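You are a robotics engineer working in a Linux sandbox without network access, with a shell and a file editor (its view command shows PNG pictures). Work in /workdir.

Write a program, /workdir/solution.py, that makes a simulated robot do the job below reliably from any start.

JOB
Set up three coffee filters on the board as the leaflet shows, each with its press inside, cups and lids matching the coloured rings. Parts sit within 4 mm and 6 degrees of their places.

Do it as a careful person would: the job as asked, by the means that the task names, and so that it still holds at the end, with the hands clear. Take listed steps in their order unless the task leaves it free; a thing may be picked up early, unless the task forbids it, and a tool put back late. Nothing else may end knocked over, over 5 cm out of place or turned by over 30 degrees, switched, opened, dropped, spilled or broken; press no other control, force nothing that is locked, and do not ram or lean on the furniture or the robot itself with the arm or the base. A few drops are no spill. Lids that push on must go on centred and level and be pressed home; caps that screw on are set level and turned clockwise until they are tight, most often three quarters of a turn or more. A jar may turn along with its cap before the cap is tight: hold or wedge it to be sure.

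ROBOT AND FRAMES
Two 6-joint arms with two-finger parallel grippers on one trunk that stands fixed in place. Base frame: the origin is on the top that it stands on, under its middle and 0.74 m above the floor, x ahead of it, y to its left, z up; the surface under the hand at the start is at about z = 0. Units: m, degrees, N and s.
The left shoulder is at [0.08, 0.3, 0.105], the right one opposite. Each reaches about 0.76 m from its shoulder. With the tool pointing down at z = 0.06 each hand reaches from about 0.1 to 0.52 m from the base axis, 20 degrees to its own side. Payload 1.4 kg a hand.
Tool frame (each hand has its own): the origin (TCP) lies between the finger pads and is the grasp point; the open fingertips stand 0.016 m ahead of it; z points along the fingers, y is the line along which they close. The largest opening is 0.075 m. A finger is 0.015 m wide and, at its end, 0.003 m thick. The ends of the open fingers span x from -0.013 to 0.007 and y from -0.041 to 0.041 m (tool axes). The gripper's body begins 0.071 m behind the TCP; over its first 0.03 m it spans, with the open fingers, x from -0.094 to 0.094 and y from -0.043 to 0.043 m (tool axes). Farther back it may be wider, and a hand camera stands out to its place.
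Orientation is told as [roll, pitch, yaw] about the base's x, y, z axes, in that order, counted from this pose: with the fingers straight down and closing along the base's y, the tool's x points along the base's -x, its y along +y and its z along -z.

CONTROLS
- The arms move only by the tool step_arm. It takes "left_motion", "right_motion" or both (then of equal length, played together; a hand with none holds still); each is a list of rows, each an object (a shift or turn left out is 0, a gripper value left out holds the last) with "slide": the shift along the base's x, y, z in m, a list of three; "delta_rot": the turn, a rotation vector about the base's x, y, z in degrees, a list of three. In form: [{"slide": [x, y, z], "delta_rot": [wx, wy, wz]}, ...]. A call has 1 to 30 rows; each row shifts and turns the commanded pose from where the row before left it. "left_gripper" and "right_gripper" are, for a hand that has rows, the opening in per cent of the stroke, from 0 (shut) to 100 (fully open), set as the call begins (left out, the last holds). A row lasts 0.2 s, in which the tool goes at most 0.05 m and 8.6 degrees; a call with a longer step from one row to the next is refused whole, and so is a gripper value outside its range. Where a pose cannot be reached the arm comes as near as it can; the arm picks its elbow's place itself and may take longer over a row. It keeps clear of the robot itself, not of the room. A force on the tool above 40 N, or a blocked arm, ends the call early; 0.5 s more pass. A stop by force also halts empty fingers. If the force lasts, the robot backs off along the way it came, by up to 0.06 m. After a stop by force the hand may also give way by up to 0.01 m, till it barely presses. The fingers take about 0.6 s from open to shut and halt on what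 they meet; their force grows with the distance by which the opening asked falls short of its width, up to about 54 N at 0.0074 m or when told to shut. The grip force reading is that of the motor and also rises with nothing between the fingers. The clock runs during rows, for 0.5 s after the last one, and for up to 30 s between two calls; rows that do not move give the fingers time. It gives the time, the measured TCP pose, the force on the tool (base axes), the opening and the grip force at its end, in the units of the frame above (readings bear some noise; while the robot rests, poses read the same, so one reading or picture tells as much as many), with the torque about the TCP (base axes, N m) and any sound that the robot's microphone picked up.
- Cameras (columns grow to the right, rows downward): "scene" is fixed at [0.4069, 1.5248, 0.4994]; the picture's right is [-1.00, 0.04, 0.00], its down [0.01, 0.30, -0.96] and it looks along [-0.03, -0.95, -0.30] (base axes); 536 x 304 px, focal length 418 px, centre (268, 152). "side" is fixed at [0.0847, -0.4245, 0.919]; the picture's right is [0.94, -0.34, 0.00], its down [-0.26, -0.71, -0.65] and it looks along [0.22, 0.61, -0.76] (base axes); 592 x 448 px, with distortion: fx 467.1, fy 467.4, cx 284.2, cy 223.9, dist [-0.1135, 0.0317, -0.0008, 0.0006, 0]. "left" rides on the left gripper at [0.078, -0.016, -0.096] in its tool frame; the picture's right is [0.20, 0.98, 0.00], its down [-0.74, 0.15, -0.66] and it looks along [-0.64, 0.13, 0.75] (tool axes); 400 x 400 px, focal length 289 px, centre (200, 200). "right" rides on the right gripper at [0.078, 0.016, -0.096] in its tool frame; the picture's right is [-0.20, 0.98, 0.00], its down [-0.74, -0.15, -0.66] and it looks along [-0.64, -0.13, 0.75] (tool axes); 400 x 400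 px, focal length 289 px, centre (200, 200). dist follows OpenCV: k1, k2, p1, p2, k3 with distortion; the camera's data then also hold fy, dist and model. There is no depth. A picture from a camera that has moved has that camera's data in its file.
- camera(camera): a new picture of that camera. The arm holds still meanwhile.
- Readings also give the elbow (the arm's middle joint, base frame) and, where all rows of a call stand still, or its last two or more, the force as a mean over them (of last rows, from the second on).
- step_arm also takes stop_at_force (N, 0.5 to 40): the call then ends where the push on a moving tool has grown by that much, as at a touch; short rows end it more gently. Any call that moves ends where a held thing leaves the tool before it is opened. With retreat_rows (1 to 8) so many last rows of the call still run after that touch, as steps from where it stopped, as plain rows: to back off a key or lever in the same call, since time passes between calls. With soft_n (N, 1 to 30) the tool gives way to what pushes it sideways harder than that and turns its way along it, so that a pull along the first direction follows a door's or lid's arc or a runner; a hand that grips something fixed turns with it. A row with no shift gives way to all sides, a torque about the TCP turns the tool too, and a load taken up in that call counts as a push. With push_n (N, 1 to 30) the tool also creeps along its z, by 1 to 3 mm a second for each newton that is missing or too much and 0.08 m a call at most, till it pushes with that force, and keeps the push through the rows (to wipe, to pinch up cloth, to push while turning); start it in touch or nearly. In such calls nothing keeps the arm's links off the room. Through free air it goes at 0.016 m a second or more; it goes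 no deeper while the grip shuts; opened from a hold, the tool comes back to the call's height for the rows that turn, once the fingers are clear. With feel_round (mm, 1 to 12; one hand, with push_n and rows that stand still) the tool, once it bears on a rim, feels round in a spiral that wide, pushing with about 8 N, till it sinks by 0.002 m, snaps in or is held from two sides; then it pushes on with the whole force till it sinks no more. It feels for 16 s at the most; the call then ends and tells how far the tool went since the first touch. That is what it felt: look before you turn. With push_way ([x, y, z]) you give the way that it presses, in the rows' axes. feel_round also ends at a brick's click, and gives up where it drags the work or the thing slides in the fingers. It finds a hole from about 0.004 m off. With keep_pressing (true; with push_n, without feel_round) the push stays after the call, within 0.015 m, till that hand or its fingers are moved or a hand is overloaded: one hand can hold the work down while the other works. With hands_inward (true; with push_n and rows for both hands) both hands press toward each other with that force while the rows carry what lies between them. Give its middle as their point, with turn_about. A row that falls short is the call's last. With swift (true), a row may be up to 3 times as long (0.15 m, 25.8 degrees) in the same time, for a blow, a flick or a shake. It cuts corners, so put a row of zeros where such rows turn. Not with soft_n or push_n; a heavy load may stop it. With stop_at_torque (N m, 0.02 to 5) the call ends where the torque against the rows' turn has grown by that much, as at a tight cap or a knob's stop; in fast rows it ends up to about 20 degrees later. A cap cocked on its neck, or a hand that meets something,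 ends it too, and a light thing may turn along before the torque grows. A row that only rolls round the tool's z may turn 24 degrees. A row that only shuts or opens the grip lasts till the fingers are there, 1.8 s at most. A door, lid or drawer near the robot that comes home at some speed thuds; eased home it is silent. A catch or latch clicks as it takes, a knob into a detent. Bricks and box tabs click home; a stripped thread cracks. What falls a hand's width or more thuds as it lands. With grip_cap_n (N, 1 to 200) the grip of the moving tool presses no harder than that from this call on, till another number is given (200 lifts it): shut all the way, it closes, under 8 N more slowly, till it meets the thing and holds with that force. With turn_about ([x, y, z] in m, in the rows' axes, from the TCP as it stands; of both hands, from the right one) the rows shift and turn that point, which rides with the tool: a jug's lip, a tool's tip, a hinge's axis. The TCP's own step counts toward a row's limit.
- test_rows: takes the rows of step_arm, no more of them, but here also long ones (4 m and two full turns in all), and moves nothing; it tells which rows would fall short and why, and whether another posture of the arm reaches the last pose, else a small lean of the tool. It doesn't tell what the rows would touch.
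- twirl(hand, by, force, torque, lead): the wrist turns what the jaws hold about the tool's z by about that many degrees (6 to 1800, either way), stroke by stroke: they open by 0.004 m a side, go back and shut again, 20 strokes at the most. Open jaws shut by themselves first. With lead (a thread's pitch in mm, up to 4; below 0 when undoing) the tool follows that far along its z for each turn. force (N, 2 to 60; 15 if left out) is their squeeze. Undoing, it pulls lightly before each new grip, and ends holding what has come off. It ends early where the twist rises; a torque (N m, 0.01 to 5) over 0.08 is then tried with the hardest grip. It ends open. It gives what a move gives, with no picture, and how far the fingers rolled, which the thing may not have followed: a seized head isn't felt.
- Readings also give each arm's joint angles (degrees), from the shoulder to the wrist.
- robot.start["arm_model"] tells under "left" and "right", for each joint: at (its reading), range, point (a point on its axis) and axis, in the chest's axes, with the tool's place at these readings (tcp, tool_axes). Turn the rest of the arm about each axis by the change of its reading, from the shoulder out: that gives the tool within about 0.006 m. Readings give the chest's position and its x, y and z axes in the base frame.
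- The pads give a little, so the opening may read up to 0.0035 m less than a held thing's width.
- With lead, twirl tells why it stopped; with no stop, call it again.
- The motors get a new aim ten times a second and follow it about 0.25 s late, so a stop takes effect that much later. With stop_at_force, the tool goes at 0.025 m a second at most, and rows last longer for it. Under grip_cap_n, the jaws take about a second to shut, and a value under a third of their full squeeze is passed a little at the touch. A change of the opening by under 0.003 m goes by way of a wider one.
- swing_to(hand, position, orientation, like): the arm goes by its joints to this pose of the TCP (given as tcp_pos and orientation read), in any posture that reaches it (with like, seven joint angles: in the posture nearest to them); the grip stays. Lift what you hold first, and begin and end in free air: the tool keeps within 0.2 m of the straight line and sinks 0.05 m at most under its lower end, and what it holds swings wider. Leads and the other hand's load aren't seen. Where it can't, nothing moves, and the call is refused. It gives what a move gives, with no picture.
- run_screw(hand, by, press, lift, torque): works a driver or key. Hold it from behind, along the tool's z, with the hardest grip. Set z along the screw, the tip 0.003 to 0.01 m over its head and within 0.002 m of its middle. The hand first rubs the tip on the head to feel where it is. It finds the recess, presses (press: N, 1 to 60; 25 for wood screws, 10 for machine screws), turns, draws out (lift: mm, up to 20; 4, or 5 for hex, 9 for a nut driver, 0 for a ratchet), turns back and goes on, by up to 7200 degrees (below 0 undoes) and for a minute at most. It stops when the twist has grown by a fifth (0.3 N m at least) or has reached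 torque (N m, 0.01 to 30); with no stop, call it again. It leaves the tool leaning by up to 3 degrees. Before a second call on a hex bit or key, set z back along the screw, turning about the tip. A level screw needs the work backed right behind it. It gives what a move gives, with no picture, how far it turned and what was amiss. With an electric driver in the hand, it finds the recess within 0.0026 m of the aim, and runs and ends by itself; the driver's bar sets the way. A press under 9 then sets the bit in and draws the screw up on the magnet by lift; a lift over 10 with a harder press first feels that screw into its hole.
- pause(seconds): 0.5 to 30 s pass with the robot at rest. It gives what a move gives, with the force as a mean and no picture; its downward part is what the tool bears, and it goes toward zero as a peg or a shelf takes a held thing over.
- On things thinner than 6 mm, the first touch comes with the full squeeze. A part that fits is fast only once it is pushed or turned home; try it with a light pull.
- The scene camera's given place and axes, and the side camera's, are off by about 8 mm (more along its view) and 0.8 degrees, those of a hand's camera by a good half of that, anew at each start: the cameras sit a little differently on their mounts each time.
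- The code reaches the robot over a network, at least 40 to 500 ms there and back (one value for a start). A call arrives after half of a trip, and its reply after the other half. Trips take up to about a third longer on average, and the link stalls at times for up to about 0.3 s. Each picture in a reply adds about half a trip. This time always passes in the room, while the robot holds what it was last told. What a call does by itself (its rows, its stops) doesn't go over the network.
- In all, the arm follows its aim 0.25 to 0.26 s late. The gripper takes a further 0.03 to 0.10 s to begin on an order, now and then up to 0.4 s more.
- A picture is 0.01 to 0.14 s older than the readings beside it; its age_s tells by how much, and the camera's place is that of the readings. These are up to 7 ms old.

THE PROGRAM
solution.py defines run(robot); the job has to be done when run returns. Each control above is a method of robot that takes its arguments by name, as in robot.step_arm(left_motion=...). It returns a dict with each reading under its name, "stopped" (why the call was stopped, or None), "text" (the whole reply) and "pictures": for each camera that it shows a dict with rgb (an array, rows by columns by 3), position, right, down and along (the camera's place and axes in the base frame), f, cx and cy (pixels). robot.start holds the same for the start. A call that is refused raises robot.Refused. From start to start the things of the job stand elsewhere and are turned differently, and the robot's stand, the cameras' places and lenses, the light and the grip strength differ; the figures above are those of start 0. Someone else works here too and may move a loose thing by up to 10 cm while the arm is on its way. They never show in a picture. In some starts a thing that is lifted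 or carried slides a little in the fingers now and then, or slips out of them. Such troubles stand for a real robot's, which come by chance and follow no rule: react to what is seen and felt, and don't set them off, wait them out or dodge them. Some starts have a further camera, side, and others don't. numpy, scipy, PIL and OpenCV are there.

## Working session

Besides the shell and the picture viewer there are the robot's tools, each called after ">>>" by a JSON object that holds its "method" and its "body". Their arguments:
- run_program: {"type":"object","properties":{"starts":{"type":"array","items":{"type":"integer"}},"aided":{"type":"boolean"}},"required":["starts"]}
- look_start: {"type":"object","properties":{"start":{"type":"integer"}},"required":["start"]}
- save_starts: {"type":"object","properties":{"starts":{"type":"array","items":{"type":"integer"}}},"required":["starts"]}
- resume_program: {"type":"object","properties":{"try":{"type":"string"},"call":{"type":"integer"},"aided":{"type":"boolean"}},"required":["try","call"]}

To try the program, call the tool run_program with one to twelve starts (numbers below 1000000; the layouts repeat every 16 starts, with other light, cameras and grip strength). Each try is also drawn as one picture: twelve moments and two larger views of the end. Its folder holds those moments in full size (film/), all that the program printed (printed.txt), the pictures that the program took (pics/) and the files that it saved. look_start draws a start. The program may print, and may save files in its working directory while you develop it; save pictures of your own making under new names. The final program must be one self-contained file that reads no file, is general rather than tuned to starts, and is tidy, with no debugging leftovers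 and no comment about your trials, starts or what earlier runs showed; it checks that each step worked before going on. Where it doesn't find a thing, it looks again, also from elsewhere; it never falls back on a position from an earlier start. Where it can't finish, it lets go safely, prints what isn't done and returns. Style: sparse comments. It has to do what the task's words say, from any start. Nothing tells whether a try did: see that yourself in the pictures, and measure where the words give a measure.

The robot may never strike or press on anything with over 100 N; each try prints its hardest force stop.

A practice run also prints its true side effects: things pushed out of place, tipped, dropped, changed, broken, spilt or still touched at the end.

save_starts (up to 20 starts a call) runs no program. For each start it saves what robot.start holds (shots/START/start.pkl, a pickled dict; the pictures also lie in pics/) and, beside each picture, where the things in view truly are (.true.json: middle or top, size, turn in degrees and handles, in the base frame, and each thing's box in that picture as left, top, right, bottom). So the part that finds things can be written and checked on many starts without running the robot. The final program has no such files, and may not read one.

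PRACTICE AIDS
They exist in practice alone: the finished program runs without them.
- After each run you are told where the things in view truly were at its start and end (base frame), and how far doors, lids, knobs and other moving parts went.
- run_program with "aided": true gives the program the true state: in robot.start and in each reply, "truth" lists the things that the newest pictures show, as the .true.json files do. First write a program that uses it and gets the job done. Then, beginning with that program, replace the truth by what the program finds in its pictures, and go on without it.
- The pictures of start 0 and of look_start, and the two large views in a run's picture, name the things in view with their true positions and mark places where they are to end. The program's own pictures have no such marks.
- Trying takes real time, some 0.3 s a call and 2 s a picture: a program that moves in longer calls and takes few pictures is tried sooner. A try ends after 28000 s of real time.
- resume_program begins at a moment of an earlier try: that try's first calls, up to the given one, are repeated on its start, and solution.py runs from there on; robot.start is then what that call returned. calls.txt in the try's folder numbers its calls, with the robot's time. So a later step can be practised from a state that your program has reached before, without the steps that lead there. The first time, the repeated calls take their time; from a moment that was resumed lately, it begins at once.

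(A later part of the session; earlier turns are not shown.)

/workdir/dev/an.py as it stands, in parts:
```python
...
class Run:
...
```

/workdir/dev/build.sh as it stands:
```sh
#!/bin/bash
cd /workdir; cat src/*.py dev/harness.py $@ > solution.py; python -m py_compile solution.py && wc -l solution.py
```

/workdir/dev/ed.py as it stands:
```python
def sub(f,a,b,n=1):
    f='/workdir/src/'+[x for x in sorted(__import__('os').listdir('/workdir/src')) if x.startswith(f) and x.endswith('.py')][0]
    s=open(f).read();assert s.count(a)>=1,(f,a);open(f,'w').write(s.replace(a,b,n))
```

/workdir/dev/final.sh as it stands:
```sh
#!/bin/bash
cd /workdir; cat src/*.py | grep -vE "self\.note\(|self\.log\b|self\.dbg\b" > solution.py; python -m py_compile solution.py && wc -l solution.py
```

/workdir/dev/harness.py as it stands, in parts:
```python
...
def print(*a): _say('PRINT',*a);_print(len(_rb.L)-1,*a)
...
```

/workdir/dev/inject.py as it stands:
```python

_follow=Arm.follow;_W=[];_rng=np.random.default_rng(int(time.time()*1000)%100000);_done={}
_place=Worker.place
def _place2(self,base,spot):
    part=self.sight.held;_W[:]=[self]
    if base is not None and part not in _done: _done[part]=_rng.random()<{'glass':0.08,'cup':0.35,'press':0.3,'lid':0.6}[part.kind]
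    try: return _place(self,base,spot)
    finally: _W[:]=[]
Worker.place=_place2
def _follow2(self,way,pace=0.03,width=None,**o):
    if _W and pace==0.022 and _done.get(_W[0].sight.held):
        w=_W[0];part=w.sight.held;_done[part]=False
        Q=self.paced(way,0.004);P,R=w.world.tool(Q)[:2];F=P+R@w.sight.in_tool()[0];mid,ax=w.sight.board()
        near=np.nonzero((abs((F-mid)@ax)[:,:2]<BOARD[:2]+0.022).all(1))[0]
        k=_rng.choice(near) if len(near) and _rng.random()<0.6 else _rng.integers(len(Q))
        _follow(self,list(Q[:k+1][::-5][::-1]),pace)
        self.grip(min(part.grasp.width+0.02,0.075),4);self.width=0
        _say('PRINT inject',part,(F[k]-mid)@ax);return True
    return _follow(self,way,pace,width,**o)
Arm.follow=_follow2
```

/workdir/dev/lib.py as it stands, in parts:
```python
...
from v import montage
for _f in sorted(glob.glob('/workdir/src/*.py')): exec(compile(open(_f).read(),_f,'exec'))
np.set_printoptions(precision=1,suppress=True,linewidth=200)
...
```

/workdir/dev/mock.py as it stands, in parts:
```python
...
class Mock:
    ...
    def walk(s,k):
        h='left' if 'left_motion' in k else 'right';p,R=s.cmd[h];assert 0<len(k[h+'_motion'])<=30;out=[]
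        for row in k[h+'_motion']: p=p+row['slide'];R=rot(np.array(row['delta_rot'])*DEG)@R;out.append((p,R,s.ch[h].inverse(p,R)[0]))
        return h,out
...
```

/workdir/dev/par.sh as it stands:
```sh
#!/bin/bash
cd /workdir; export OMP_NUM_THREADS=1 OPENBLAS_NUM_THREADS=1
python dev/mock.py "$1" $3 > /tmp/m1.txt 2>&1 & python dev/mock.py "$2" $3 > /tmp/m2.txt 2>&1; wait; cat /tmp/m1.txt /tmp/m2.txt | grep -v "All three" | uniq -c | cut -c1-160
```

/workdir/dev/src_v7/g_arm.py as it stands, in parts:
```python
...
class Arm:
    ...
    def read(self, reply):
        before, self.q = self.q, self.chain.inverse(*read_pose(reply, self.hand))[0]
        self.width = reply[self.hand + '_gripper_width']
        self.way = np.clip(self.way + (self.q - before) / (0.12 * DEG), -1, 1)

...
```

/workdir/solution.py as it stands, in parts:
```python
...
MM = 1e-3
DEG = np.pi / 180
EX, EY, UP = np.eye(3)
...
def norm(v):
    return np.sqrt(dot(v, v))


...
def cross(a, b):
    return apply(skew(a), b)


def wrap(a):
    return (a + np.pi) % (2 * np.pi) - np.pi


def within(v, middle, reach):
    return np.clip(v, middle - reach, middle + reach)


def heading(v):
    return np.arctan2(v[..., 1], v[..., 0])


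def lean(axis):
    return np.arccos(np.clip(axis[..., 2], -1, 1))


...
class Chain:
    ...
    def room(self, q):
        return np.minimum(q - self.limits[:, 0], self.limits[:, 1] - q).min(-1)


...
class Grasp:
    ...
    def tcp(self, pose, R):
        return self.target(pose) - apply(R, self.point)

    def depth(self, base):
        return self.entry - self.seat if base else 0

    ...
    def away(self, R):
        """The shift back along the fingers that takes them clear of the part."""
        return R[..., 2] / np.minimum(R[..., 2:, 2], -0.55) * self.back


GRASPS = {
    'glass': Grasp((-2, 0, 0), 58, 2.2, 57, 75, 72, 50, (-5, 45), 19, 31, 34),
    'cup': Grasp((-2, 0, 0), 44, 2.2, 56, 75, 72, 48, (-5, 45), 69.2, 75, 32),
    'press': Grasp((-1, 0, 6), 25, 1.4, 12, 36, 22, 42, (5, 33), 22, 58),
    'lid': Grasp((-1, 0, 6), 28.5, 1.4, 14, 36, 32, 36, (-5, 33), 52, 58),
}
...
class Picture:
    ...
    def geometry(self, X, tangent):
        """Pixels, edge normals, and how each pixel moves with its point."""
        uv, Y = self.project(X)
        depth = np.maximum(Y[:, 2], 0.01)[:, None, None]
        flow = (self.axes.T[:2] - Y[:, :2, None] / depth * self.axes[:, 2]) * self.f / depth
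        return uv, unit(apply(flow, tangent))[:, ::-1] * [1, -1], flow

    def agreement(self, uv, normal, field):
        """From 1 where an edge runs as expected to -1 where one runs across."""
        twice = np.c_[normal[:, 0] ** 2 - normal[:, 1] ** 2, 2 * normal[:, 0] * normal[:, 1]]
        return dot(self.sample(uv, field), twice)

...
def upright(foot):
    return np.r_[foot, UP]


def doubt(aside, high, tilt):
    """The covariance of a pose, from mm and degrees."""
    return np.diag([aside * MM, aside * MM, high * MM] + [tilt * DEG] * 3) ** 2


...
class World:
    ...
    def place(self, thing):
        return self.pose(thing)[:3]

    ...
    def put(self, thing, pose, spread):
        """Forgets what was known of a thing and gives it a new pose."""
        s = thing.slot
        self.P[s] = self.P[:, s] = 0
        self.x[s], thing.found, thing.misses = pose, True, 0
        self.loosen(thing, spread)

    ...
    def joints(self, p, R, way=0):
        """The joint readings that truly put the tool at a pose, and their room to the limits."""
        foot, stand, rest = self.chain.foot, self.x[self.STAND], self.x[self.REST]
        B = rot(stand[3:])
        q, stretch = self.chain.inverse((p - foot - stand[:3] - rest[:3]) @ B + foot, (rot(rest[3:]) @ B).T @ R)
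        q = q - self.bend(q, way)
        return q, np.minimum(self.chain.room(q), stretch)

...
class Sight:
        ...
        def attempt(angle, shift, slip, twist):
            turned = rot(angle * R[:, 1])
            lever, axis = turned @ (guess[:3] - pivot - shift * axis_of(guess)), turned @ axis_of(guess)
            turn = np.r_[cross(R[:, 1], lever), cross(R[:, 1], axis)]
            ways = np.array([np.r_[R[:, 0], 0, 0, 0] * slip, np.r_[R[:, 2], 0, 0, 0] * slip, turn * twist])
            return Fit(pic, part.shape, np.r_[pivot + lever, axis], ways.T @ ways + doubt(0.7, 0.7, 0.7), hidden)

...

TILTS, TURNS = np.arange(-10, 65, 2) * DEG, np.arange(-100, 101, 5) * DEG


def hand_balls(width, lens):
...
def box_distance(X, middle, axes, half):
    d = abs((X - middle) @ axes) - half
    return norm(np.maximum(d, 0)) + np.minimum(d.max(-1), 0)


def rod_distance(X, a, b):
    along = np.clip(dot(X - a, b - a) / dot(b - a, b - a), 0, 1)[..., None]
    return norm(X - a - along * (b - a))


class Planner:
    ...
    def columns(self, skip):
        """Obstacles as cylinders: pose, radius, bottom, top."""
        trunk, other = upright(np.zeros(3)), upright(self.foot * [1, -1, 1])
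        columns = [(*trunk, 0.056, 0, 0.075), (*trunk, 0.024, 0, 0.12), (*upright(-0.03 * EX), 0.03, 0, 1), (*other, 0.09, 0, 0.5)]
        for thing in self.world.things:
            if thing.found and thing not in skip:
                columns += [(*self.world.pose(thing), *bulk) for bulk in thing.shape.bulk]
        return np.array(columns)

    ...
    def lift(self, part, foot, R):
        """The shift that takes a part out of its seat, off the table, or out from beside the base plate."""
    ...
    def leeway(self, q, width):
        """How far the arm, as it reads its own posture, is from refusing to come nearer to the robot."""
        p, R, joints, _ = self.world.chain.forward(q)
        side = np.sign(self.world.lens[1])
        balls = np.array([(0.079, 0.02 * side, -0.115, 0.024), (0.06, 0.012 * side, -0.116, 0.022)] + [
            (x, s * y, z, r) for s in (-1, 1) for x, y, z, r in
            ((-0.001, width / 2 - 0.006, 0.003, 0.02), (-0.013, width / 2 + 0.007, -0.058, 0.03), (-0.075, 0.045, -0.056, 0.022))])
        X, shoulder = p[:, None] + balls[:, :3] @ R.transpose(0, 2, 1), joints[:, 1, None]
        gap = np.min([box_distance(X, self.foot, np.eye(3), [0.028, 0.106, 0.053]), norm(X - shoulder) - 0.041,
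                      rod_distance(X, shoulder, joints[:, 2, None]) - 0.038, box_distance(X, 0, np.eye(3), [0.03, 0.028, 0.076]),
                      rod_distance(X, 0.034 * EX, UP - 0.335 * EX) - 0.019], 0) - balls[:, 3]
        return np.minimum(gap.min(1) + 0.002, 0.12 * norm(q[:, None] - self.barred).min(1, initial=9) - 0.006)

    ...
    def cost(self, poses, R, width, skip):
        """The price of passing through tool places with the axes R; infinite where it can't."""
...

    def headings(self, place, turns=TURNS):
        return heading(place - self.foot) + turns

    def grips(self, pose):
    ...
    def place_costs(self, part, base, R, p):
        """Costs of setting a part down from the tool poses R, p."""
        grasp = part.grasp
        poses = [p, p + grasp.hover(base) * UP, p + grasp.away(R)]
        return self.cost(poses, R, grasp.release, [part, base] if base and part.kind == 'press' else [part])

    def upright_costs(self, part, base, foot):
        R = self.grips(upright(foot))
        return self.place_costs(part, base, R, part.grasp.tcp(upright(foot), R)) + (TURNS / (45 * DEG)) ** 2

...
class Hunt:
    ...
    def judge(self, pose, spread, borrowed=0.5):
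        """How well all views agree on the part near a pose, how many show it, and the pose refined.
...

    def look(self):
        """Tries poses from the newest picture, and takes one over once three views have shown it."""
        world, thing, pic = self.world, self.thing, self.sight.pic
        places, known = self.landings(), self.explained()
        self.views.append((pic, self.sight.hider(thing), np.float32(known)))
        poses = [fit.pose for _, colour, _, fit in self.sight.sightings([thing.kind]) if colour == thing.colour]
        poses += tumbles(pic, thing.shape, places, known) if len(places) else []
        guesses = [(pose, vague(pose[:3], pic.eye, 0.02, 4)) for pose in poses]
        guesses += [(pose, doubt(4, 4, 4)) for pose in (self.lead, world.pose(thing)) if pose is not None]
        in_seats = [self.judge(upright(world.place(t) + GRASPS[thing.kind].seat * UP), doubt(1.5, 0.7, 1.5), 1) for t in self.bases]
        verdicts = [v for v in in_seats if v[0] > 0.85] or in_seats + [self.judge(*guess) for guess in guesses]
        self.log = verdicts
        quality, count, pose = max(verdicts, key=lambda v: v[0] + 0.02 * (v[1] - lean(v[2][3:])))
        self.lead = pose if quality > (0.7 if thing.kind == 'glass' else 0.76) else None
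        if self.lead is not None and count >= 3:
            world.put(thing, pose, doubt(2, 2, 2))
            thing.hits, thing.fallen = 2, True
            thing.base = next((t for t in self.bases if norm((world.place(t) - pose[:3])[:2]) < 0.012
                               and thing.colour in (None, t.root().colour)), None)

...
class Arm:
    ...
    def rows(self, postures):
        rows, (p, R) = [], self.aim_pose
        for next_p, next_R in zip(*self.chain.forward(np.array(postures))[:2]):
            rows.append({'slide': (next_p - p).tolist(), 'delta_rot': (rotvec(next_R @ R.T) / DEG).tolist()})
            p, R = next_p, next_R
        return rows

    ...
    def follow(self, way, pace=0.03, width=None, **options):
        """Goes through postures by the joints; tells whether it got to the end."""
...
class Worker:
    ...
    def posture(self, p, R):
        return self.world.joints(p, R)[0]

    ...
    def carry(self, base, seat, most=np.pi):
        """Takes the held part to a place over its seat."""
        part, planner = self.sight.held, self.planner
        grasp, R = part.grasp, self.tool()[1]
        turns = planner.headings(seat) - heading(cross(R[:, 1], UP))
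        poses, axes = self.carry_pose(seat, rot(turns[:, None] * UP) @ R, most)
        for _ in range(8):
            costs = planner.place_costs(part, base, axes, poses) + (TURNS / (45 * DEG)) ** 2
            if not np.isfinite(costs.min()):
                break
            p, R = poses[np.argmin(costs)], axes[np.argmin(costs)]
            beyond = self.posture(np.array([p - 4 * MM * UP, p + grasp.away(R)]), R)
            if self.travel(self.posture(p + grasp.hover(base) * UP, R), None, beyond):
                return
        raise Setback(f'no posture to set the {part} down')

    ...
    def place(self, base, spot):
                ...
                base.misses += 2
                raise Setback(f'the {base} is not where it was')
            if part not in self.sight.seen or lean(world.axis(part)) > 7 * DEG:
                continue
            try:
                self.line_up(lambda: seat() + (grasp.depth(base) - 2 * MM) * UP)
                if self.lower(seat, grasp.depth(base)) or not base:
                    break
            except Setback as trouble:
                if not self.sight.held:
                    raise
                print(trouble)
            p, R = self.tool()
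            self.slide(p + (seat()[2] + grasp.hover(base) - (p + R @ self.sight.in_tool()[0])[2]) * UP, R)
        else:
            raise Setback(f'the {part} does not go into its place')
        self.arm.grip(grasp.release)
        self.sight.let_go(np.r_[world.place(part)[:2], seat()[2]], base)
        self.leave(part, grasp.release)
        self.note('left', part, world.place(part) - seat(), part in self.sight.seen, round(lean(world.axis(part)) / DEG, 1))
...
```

```bash
cd /workdir; cat > dev/k3.py <<'E'
exec(open('/workdir/dev/an.py').read())
import os
for d in sorted(glob.glob('runs/0[12][1248]_start*')):
    name=os.path.basename(d)
    if name[:3] not in ('018','021','024'): continue
    r=Run(name);Q={}
    for i,n in r.S.items():
        if n['caller'][1] in ('survey','search','inspect') and i<70:
            for t,q,sh,su,u,p in n['fits']:
                if t in('glass',) and sh>0.55 and abs(p[2])<0.01: Q.setdefault(tuple((p[:2]/0.08).round()),[]).append(q)
    print(name,' | '.join(' '.join('%.2f'%x for x in v[:5]) for v in Q.values()))
E
python dev/k3.py
```

```text
018_start45 0.89 0.79 0.64 0.71 | 0.91 0.95 | 0.81
018_start47 0.92 0.79 0.77 0.81 | 0.85 0.67 0.76 0.77 0.02 | 0.83 0.80 | 0.84
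018_start48 0.87 0.67 0.72 | 0.86 | 0.81
018_start49 0.81 | 0.76 0.79 | 0.84 | 0.76
018_start50 0.87 0.73 0.79 | 0.73 | 0.83 | 0.86
018_start51 0.86 0.76 0.72 | 0.84 0.71 0.71 0.75 0.00 | 0.85 | 0.88
018_start52 0.74 0.75 | 0.72 | 0.84
018_start53 0.72 0.75 0.63 0.74 | 0.87 0.77 0.78 0.78 | 0.70 0.89 0.83 0.08 | 0.89
018_start54 0.67 0.74 | 0.94 0.93 0.64 0.78 | 0.86 0.65
018_start55 0.85 0.85 0.75 | 0.85 0.68 0.77 | 0.78 | 0.91
018_start56 0.88 0.81 0.87 0.76 | 0.83 | 0.79
018_start57 0.79 0.82 | 0.90 0.82 | 0.90 0.73
021_start20 0.74 0.70 0.72 | 0.92 | 0.73
021_start28 0.85 0.74 | 0.82 0.86 0.74 | 0.81 | 0.88 0.78
021_start31 0.85 0.72 0.63 | 0.74 | 0.77
021_start44 0.87 0.80 0.71 | 0.73 0.89 0.59 0.81 | 0.85 0.78
021_start46 0.82 0.80 0.71 | 0.80 | 0.97 0.82
021_start47 0.94 | 0.87 0.64 0.76 0.75 | 0.71 | 0.85 0.77
021_start50 0.88 | 0.74 0.71 0.74 0.00 | 0.83 | 0.86 | 0.85
021_start56 0.89 0.82 0.75 0.83 | 0.78 | 0.76
024_start58 0.84 | 0.76 0.63 | 0.81 | 0.93 0.70
024_start59 0.90 0.80 0.76 | 0.93 0.83 | 0.98
024_start60 0.85 0.75 0.68 0.76 0.74 | 0.73 0.74 0.56 0.70 0.80 | 0.89 0.77 0.84 0.84
024_start61 0.88 0.79 0.77 0.76 | 0.92 0.91 | 0.84
024_start62 0.87 0.77 0.73 0.03 | 0.84 0.79 | 0.96 0.85 | 0.91
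024_start63 0.88 | 0.77 0.72 0.79 0.77 | 0.79 | 0.85 0.82
024_start64 0.85 0.62 0.66 0.69 0.03 | 0.85 0.82 | 0.76
024_start65 0.80 0.77 0.72 0.77 | 0.79 | 0.70
024_start66 0.85 0.76 0.63 0.74 | 0.82 | 0.93
024_start67 0.95 0.85 | 0.87 0.77 0.74 | 0.82 0.71
024_start68 0.76 0.81 0.76 | 1.00 | 0.89
024_start69 0.85 0.80 0.67 0.74 | 0.89 0.83 0.79 | 0.91
```

```bash
cd /workdir; cp -r src dev/src_v8; cat > /tmp/e.py <<'E'
exec(open('/workdir/dev/ed.py').read())
sub('f_q','''    def look(self):
''','''    def convincing(self, quality, pose):
        """Glass is faint, but little else looks like one that stands on the table."""
        on_table = abs(pose[2]) < 6 * MM and lean(pose[3:]) < 5 * DEG
        return quality > (0.76 if self.thing.kind != 'glass' else 0.62 if on_table else 0.7)

    def look(self):
''')
sub('f_q','''        quality, count, pose = max(verdicts, key=lambda v: v[0] + 0.02 * (v[1] - lean(v[2][3:])))
        self.lead = pose if quality > (0.7 if thing.kind == 'glass' else 0.76) else None
        if self.lead is not None and count >= 3:
            world.put(thing, pose, doubt(2, 2, 2))
            thing.hits, thing.fallen = 2, True
            thing.base = next((t for t in self.bases if norm((world.place(t) - pose[:3])[:2]) < 0.012
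''','''        ranked = [(quality + 0.02 * (count - lean(pose[3:])), count, pose)
                  for quality, count, pose in verdicts if self.convincing(quality, pose)]
        _, count, self.lead = max(ranked, key=lambda v: v[0], default=(0, 0, None))
        if count >= 3:
            world.put(thing, self.lead, doubt(2, 2, 2))
            thing.hits, thing.fallen = 2, True
            thing.base = next((t for t in self.bases if norm((world.place(t) - self.lead[:3])[:2]) < 0.012
''')
E
python /tmp/e.py; cat > dev/lint.py <<'E'
import ast,re,sys,collections,builtins
s=open('/workdir/solution.py').read();L=s.split('\n');T=ast.parse(s)
print('lines',len(L),'>120:',sum(len(l)>120 for l in L),'max',max(map(len,L)))
for i,l in enumerate(L):
    if l!=l.rstrip(): print('trail',i+1)
prev=None
for n in T.body:
    if prev is not None:
        gap=[l for l in L[prev.end_lineno:n.lineno-1]];b=sum(not l for l in gap)
        if (isinstance(n,(ast.FunctionDef,ast.ClassDef)) or isinstance(prev,(ast.FunctionDef,ast.ClassDef))) and b!=2: print('blank',n.lineno,b)
    prev=n
words=collections.Counter(re.findall(r'[A-Za-z_]\w*',s))
for n in ast.walk(T):
    if isinstance(n,(ast.FunctionDef,ast.ClassDef)) and words[n.name]<2: print('unused def',n.name)
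    if isinstance(n,ast.Name) and isinstance(n.ctx,ast.Store) and words[n.id]<2: print('unused name',n.id,n.lineno)
loads={n.attr for n in ast.walk(T) if isinstance(n,ast.Attribute) and isinstance(n.ctx,ast.Load)}
for n in ast.walk(T):
    if isinstance(n,ast.Attribute) and isinstance(n.ctx,ast.Store) and n.attr not in loads: print('unused attr',n.attr,n.lineno)
for f in ast.walk(T):
    if isinstance(f,ast.FunctionDef):
        st={n.id for n in ast.walk(f) if isinstance(n,ast.Name) and isinstance(n.ctx,ast.Store)}|{a.arg for a in f.args.args}
        ld={n.id for n in ast.walk(f) if isinstance(n,ast.Name) and isinstance(n.ctx,ast.Load)}
        u=st-ld-{'_','self'}
        if u: print('unused local',f.name,u)
alln={n.id for n in ast.walk(T) if isinstance(n,ast.Name) and isinstance(n.ctx,ast.Store)}|{a.arg for n in ast.walk(T) if isinstance(n,ast.arguments) for a in n.args+[x for x in (n.vararg,n.kwarg) if x]}|{n.name for n in ast.walk(T) if isinstance(n,(ast.FunctionDef,ast.ClassDef,ast.ExceptHandler))}|{(a.asname or a.name) for n in ast.walk(T) if isinstance(n,(ast.Import,ast.ImportFrom)) for a in n.names}|set(dir(builtins))
print('undefined',{n.id for n in ast.walk(T) if isinstance(n,ast.Name)}-alln)
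if len(sys.argv)>1:
    for i,l in enumerate(L):
        if len(l)>120: print(i+1,len(l),l.strip())
E
dev/final.sh; python dev/lint.py x
```

```text
1891 solution.py
lines 1892 >120: 20 max 135
blank 1253 3
blank 1365 1
blank 1478 3
unused def wrap
unused def run
unused def __str__
undefined set()
396 123 along = np.mean([self.agreement(uv + normal * (offset[:, None] + s), normal, self.fine) for s in (half, -half)], 0)
551 122 OFFSET, STAND, MOUNT, SAG, PLAY, REST = (slice(*s) for s in ((0, 6), (6, 12), (12, 18), (18, 24), (24, 30), (30, 36)))
560 126 self.lens, self.lens_axes = np.array([0.0782, -side * 0.0162, -0.0964]), np.array([cross(down, along), down, along]).T
917 124 """Where the held part meets its seat and what is then up, in the frame of a tool that leans by most at the most."""
945 131 other = max((attempt(angle * DEG, shift * MM, 4 * MM, 4 * DEG) for angle in range(-48, 49, 8) for shift in shifts),
1001 131 columns = [(*trunk, 0.056, 0, 0.075), (*trunk, 0.024, 0, 0.12), (*upright(-0.03 * EX), 0.03, 0, 1), (*other, 0.09, 0, 0.5)]
1032 128 own = np.min([rod_distance(hand, shoulder, elbow) - 0.036, rod_distance(hand, self.foot, self.foot + 0.09 * UP) - 0.042,
1057 131 ((-0.001, width / 2 - 0.006, 0.003, 0.02), (-0.013, width / 2 + 0.007, -0.058, 0.03), (-0.075, 0.045, -0.056, 0.022))])
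1060 129 rod_distance(X, shoulder, joints[:, 2, None]) - 0.038, box_distance(X, 0, np.eye(3), [0.03, 0.028, 0.076]),
1090 121 return self.cost(poses, R, grasp.opening, [part, part.base] if part.base else [part]) + (TURNS / (45 * DEG)) ** 2
1135 123 costs = self.cost([p, p + grasp.away(R)], R, grasp.opening, [part]) + np.arccos(-R[:, :, 2] @ pose[3:]) / (3 * DEG)
1144 128 score = np.minimum(room, 0.11) - 0.1 * norm(grid - foot) - 0.5 * np.maximum(abs(norm(grid - self.foot) - 0.39) - 0.1, 0)
1226 126 u, v = np.clip(Y[..., :2] / depth[..., None] * pic.f + pic.centre + 1, 0, pic.size + 1).astype(int).transpose(2, 0, 1)
1239 132 near = np.exp(-0.5 * (norm((self.GRID - world.place(thing))[:, :2]) / (0.06 + 0.004 * thing.misses)) ** 2) * thing.found
1268 124 uv, normal, _ = pic.geometry((feet[:, None] + rows[..., :3] @ R).reshape(-1, 3), (rows[..., 3:] @ R).reshape(-1, 3))
1354 132 in_seats = [self.judge(upright(world.place(t) + GRASPS[thing.kind].seat * UP), doubt(1.5, 0.7, 1.5), 1) for t in self.bases]
1403 124 postures = [*np.linspace(self.aim, postures[0], int(norm(postures[0] - self.aim) / (4 * DEG)) + 2)[1:-1], *postures]
1465 130 self.usual = within(self.usual + 0.15 * (side & far) * (within(lead, self.usual, DEG) - self.usual), self.BAND, 0.7 * DEG)
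1647 135 beyond = self.posture(np.array([p + grasp.away(R) / 2, p - 1.5 * MM * UP, p + self.planner.lift(part, planned[:3], R)]), R)
1797 125 self.arm.follow([self.posture(p - share * drop, R) for share in np.linspace(0.2, 1, 5)], 0.005, stop_at_force=12)
```

```bash
cd /workdir; cat > /tmp/e.py <<'E'
exec(open('/workdir/dev/ed.py').read())
sub('a','''def wrap(a):
    return (a + np.pi) % (2 * np.pi) - np.pi


''','')
sub('c','''        along = np.mean([self.agreement(uv + normal * (offset[:, None] + s), normal, self.fine) for s in (half, -half)], 0)
''','''        along = sum(self.agreement(uv + normal * (offset[:, None] + s), normal, self.fine) for s in (half, -half)) / 2
''')
sub('d','''    OFFSET, STAND, MOUNT, SAG, PLAY, REST = (slice(*s) for s in ((0, 6), (6, 12), (12, 18), (18, 24), (24, 30), (30, 36)))
''','''    OFFSET, STAND, MOUNT, SAG, PLAY, REST = (slice(i, i + 6) for i in range(0, 36, 6))
''')
sub('d','''        self.lens, self.lens_axes = np.array([0.0782, -side * 0.0162, -0.0964]), np.array([cross(down, along), down, along]).T
''','''        self.lens = np.array([0.0782, -side * 0.0162, -0.0964])
        self.lens_axes = np.array([cross(down, along), down, along]).T
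''')
sub('e','''        """Where the held part meets its seat and what is then up, in the frame of a tool that leans by most at the most."""
''','''        """Where the held part meets its seat and what is then up, in the frame of a tool whose lean is limited."""
''')
sub('e','''                other = max((attempt(angle * DEG, shift * MM, 4 * MM, 4 * DEG) for angle in range(-48, 49, 8) for shift in shifts),
                            key=lambda f: f.quality * min(f.share, 0.7))
''','''                fits = [attempt(a * DEG, shift * MM, 4 * MM, 4 * DEG) for a in range(-48, 49, 8) for shift in shifts]
                other = max(fits, key=lambda f: f.quality * min(f.share, 0.7))
''')
sub('f_p','''        """Obstacles as cylinders: pose, radius, bottom, top."""
        trunk, other = upright(np.zeros(3)), upright(self.foot * [1, -1, 1])
        columns = [(*trunk, 0.056, 0, 0.075), (*trunk, 0.024, 0, 0.12), (*upright(-0.03 * EX), 0.03, 0, 1), (*other, 0.09, 0, 0.5)]
''','''        """Obstacles as cylinders: pose, radius, bottom, top."""
        trunk, pole, other_arm = upright(np.zeros(3)), upright(-0.03 * EX), upright(self.foot * [1, -1, 1])
        columns = [(*trunk, 0.056, 0, 0.075), (*trunk, 0.024, 0, 0.12), (*pole, 0.03, 0, 1), (*other_arm, 0.09, 0, 0.5)]
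''')
sub('f_p','''        own = np.min([rod_distance(hand, shoulder, elbow) - 0.036, rod_distance(hand, self.foot, self.foot + 0.09 * UP) - 0.042,
''','''        own = np.min([rod_distance(hand, shoulder, elbow) - 0.036,
                      rod_distance(hand, self.foot, self.foot + 0.09 * UP) - 0.042,
''')
sub('f_p','''        balls = np.array([(0.079, 0.02 * side, -0.115, 0.024), (0.06, 0.012 * side, -0.116, 0.022)] + [
            (x, s * y, z, r) for s in (-1, 1) for x, y, z, r in
            ((-0.001, width / 2 - 0.006, 0.003, 0.02), (-0.013, width / 2 + 0.007, -0.058, 0.03), (-0.075, 0.045, -0.056, 0.022))])
''','''        camera = [(0.079, 0.02 * side, -0.115, 0.024), (0.06, 0.012 * side, -0.116, 0.022)]
        jaw = np.array([(-0.001, width / 2 - 0.006, 0.003, 0.02), (-0.013, width / 2 + 0.007, -0.058, 0.03),
                        (-0.075, 0.045, -0.056, 0.022)])
        balls = np.vstack([camera, jaw, jaw * [1, -1, 1, 1]])
''')
sub('f_p','''                      rod_distance(X, shoulder, joints[:, 2, None]) - 0.038, box_distance(X, 0, np.eye(3), [0.03, 0.028, 0.076]),
''','''                      rod_distance(X, shoulder, joints[:, 2, None]) - 0.038,
                      box_distance(X, 0, np.eye(3), [0.03, 0.028, 0.076]),
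''')
sub('f_p','''        return self.cost(poses, R, grasp.opening, [part, part.base] if part.base else [part]) + (TURNS / (45 * DEG)) ** 2
''','''        return self.cost(poses, R, grasp.opening, [part, part.base]) + TURN_COSTS
''')
sub('f_p','''part.grasp.tcp(upright(foot), R)) + (TURNS / (45 * DEG)) ** 2''','''part.grasp.tcp(upright(foot), R)) + TURN_COSTS''')
sub('h','''planner.place_costs(part, base, axes, poses) + (TURNS / (45 * DEG)) ** 2''','''planner.place_costs(part, base, axes, poses) + TURN_COSTS''')
sub('f_p','''np.arange(-100, 101, 5) * DEG
''','''np.arange(-100, 101, 5) * DEG
TURN_COSTS = (TURNS / (45 * DEG)) ** 2
''')
sub('f_p','''    def headings(self, place, turns=TURNS):
        return heading(place - self.foot) + turns
''','''    def headings(self, place):
        return heading(place - self.foot) + TURNS
''')
sub('f_p','''        costs = self.cost([p, p + grasp.away(R)], R, grasp.opening, [part]) + np.arccos(-R[:, :, 2] @ pose[3:]) / (3 * DEG)
''','''        slant = np.arccos(-R[:, :, 2] @ pose[3:])
        costs = self.cost([p, p + grasp.away(R)], R, grasp.opening, [part]) + slant / (3 * DEG)
''')
sub('f_p','''        score = np.minimum(room, 0.11) - 0.1 * norm(grid - foot) - 0.5 * np.maximum(abs(norm(grid - self.foot) - 0.39) - 0.1, 0)
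''','''        awkward = np.maximum(abs(norm(grid - self.foot) - 0.39) - 0.1, 0)
        score = np.minimum(room, 0.11) - 0.1 * norm(grid - foot) - 0.5 * awkward
''')
sub('f_p','''        u, v = np.clip(Y[..., :2] / depth[..., None] * pic.f + pic.centre + 1, 0, pic.size + 1).astype(int).transpose(2, 0, 1)
        whole = self.room[v, u] * depth / pic.f > 0.055
''','''        uv = np.clip(Y[..., :2] / depth[..., None] * pic.f + pic.centre + 1, 0, pic.size + 1).astype(int)
        whole = self.room[uv[..., 1], uv[..., 0]] * depth / pic.f > 0.055
''')
sub('f_p','''            near = np.exp(-0.5 * (norm((self.GRID - world.place(thing))[:, :2]) / (0.06 + 0.004 * thing.misses)) ** 2) * thing.found
''','''            apart = norm((self.GRID - world.place(thing))[:, :2])
            near = np.exp(-0.5 * (apart / (0.06 + 0.004 * thing.misses)) ** 2) * thing.found
''')
sub('f_q','''        uv, normal, _ = pic.geometry((feet[:, None] + rows[..., :3] @ R).reshape(-1, 3), (rows[..., 3:] @ R).reshape(-1, 3))
''','''        X, tangents = feet[:, None] + rows[..., :3] @ R, rows[..., 3:] @ R
        uv, normal, _ = pic.geometry(X.reshape(-1, 3), tangents.reshape(-1, 3))
''')
sub('f_q','''        in_seats = [self.judge(upright(world.place(t) + GRASPS[thing.kind].seat * UP), doubt(1.5, 0.7, 1.5), 1) for t in self.bases]
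''','''        seats = [upright(world.place(t) + GRASPS[thing.kind].seat * UP) for t in self.bases]
        in_seats = [self.judge(pose, doubt(1.5, 0.7, 1.5), borrowed=1) for pose in seats]
''')
sub('g','''        postures = [*np.linspace(self.aim, postures[0], int(norm(postures[0] - self.aim) / (4 * DEG)) + 2)[1:-1], *postures]
''','''        run_up = np.linspace(self.aim, postures[0], int(norm(postures[0] - self.aim) / (4 * DEG)) + 2)[1:-1]
        postures = [*run_up, *postures]
''')
sub('g','''        self.usual = within(self.usual + 0.15 * (side & far) * (within(lead, self.usual, DEG) - self.usual), self.BAND, 0.7 * DEG)
''','''        drift = 0.15 * (side & far) * (within(lead, self.usual, DEG) - self.usual)
        self.usual = within(self.usual + drift, self.BAND, 0.7 * DEG)
''')
sub('h','''            beyond = self.posture(np.array([p + grasp.away(R) / 2, p - 1.5 * MM * UP, p + self.planner.lift(part, planned[:3], R)]), R)
''','''            lift = self.planner.lift(part, planned[:3], R)
            beyond = self.posture(np.array([p + grasp.away(R) / 2, p - 1.5 * MM * UP, p + lift]), R)
''')
sub('h','''            self.arm.follow([self.posture(p - share * drop, R) for share in np.linspace(0.2, 1, 5)], 0.005, stop_at_force=12)
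''','''            way = [self.posture(p - share * drop, R) for share in np.linspace(0.2, 1, 5)]
            self.arm.follow(way, 0.005, stop_at_force=12)
''')
sub('h','''        try:
            stage()
        except Setback as trouble:
''','''        try:
            stage()
        except Exception as trouble:  # Whatever ends the work, the hand still lets go and withdraws.
''')
import glob,re
F=sorted(glob.glob('/workdir/src/*.py'))
for i,f in enumerate(F):
    s=open(f).read().strip('\n')+'\n'
    if i: s='\n\n'+s
    open(f,'w').write(s)
E
python /tmp/e.py; dev/final.sh; python dev/lint.py x; grep -n "#" solution.py; grep -rn "headings(" src | cut -c1-140; grep -n "wrap(" dev/mock.py dev/harness.py dev/an.py dev/lib.py
```

```text
1900 solution.py
lines 1901 >120: 0 max 120
unused def run
unused def __str__
undefined set()
285:# Sections of a finger from its tip back: tool z, tool x of its far edge, thickness.
288:# Its outline for the hand camera, with y counted from the pad.
503:        # Each circle may be a little off in radius and height, and the whole in place.
743:# Two circles (radius, height) on each kind, and the saturation and brightness that it has there.
1475:        # With the elbow nearly straight the lead is mostly noise.
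1897:        except Exception as trouble:  # Whatever ends the work, the hand still lets go and withdraws.
src/h_job.py:223:        turns = planner.headings(seat) - heading(cross(R[:, 1], UP))
src/f_plan.py:120:    def headings(self, place):
src/f_plan.py:125:        return swing(UP, pose[3:]) @ tool_axes(self.headings(pose[:3]), TILTS[:, None])
```

```bash
cd /workdir; sed -i "s/{'glass':0.08,'cup':0.35,'press':0.3,'lid':0.6}/{'glass':0.25,'cup':0.3,'press':0.1,'lid':0.15}/; s/_rng.random()<0.6 else/_rng.random()<0.2 else/" dev/inject.py; timeout 500 dev/par.sh "[1]" "[5]" trouble | tail -8; dev/build.sh dev/inject.py
```

```text
      1     M=Mock(n,n,float(sys.argv[2]) if len(sys.argv)>2 else 0)
      1                ~~~~~^^^^^^^^^^^^^
      1 ValueError: could not convert string to float: 'trouble'
      1 Traceback (most recent call last):
      1   File "/workdir/dev/mock.py", line 90, in <module>
      1     M=Mock(n,n,float(sys.argv[2]) if len(sys.argv)>2 else 0)
      1                ~~~~~^^^^^^^^^^^^^
      1 ValueError: could not convert string to float: 'trouble'
1968 solution.py
```

```bash
cd /workdir; timeout 560 dev/par.sh "[1]" "[5]" 0.1 | tail -12
```

```text
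      1 1 calls 281 t 425 cpu 42 refusals 0
      1   (slip)
      1 the press slipped out
      1 5 calls 316 t 465 cpu 48 refusals 0
```

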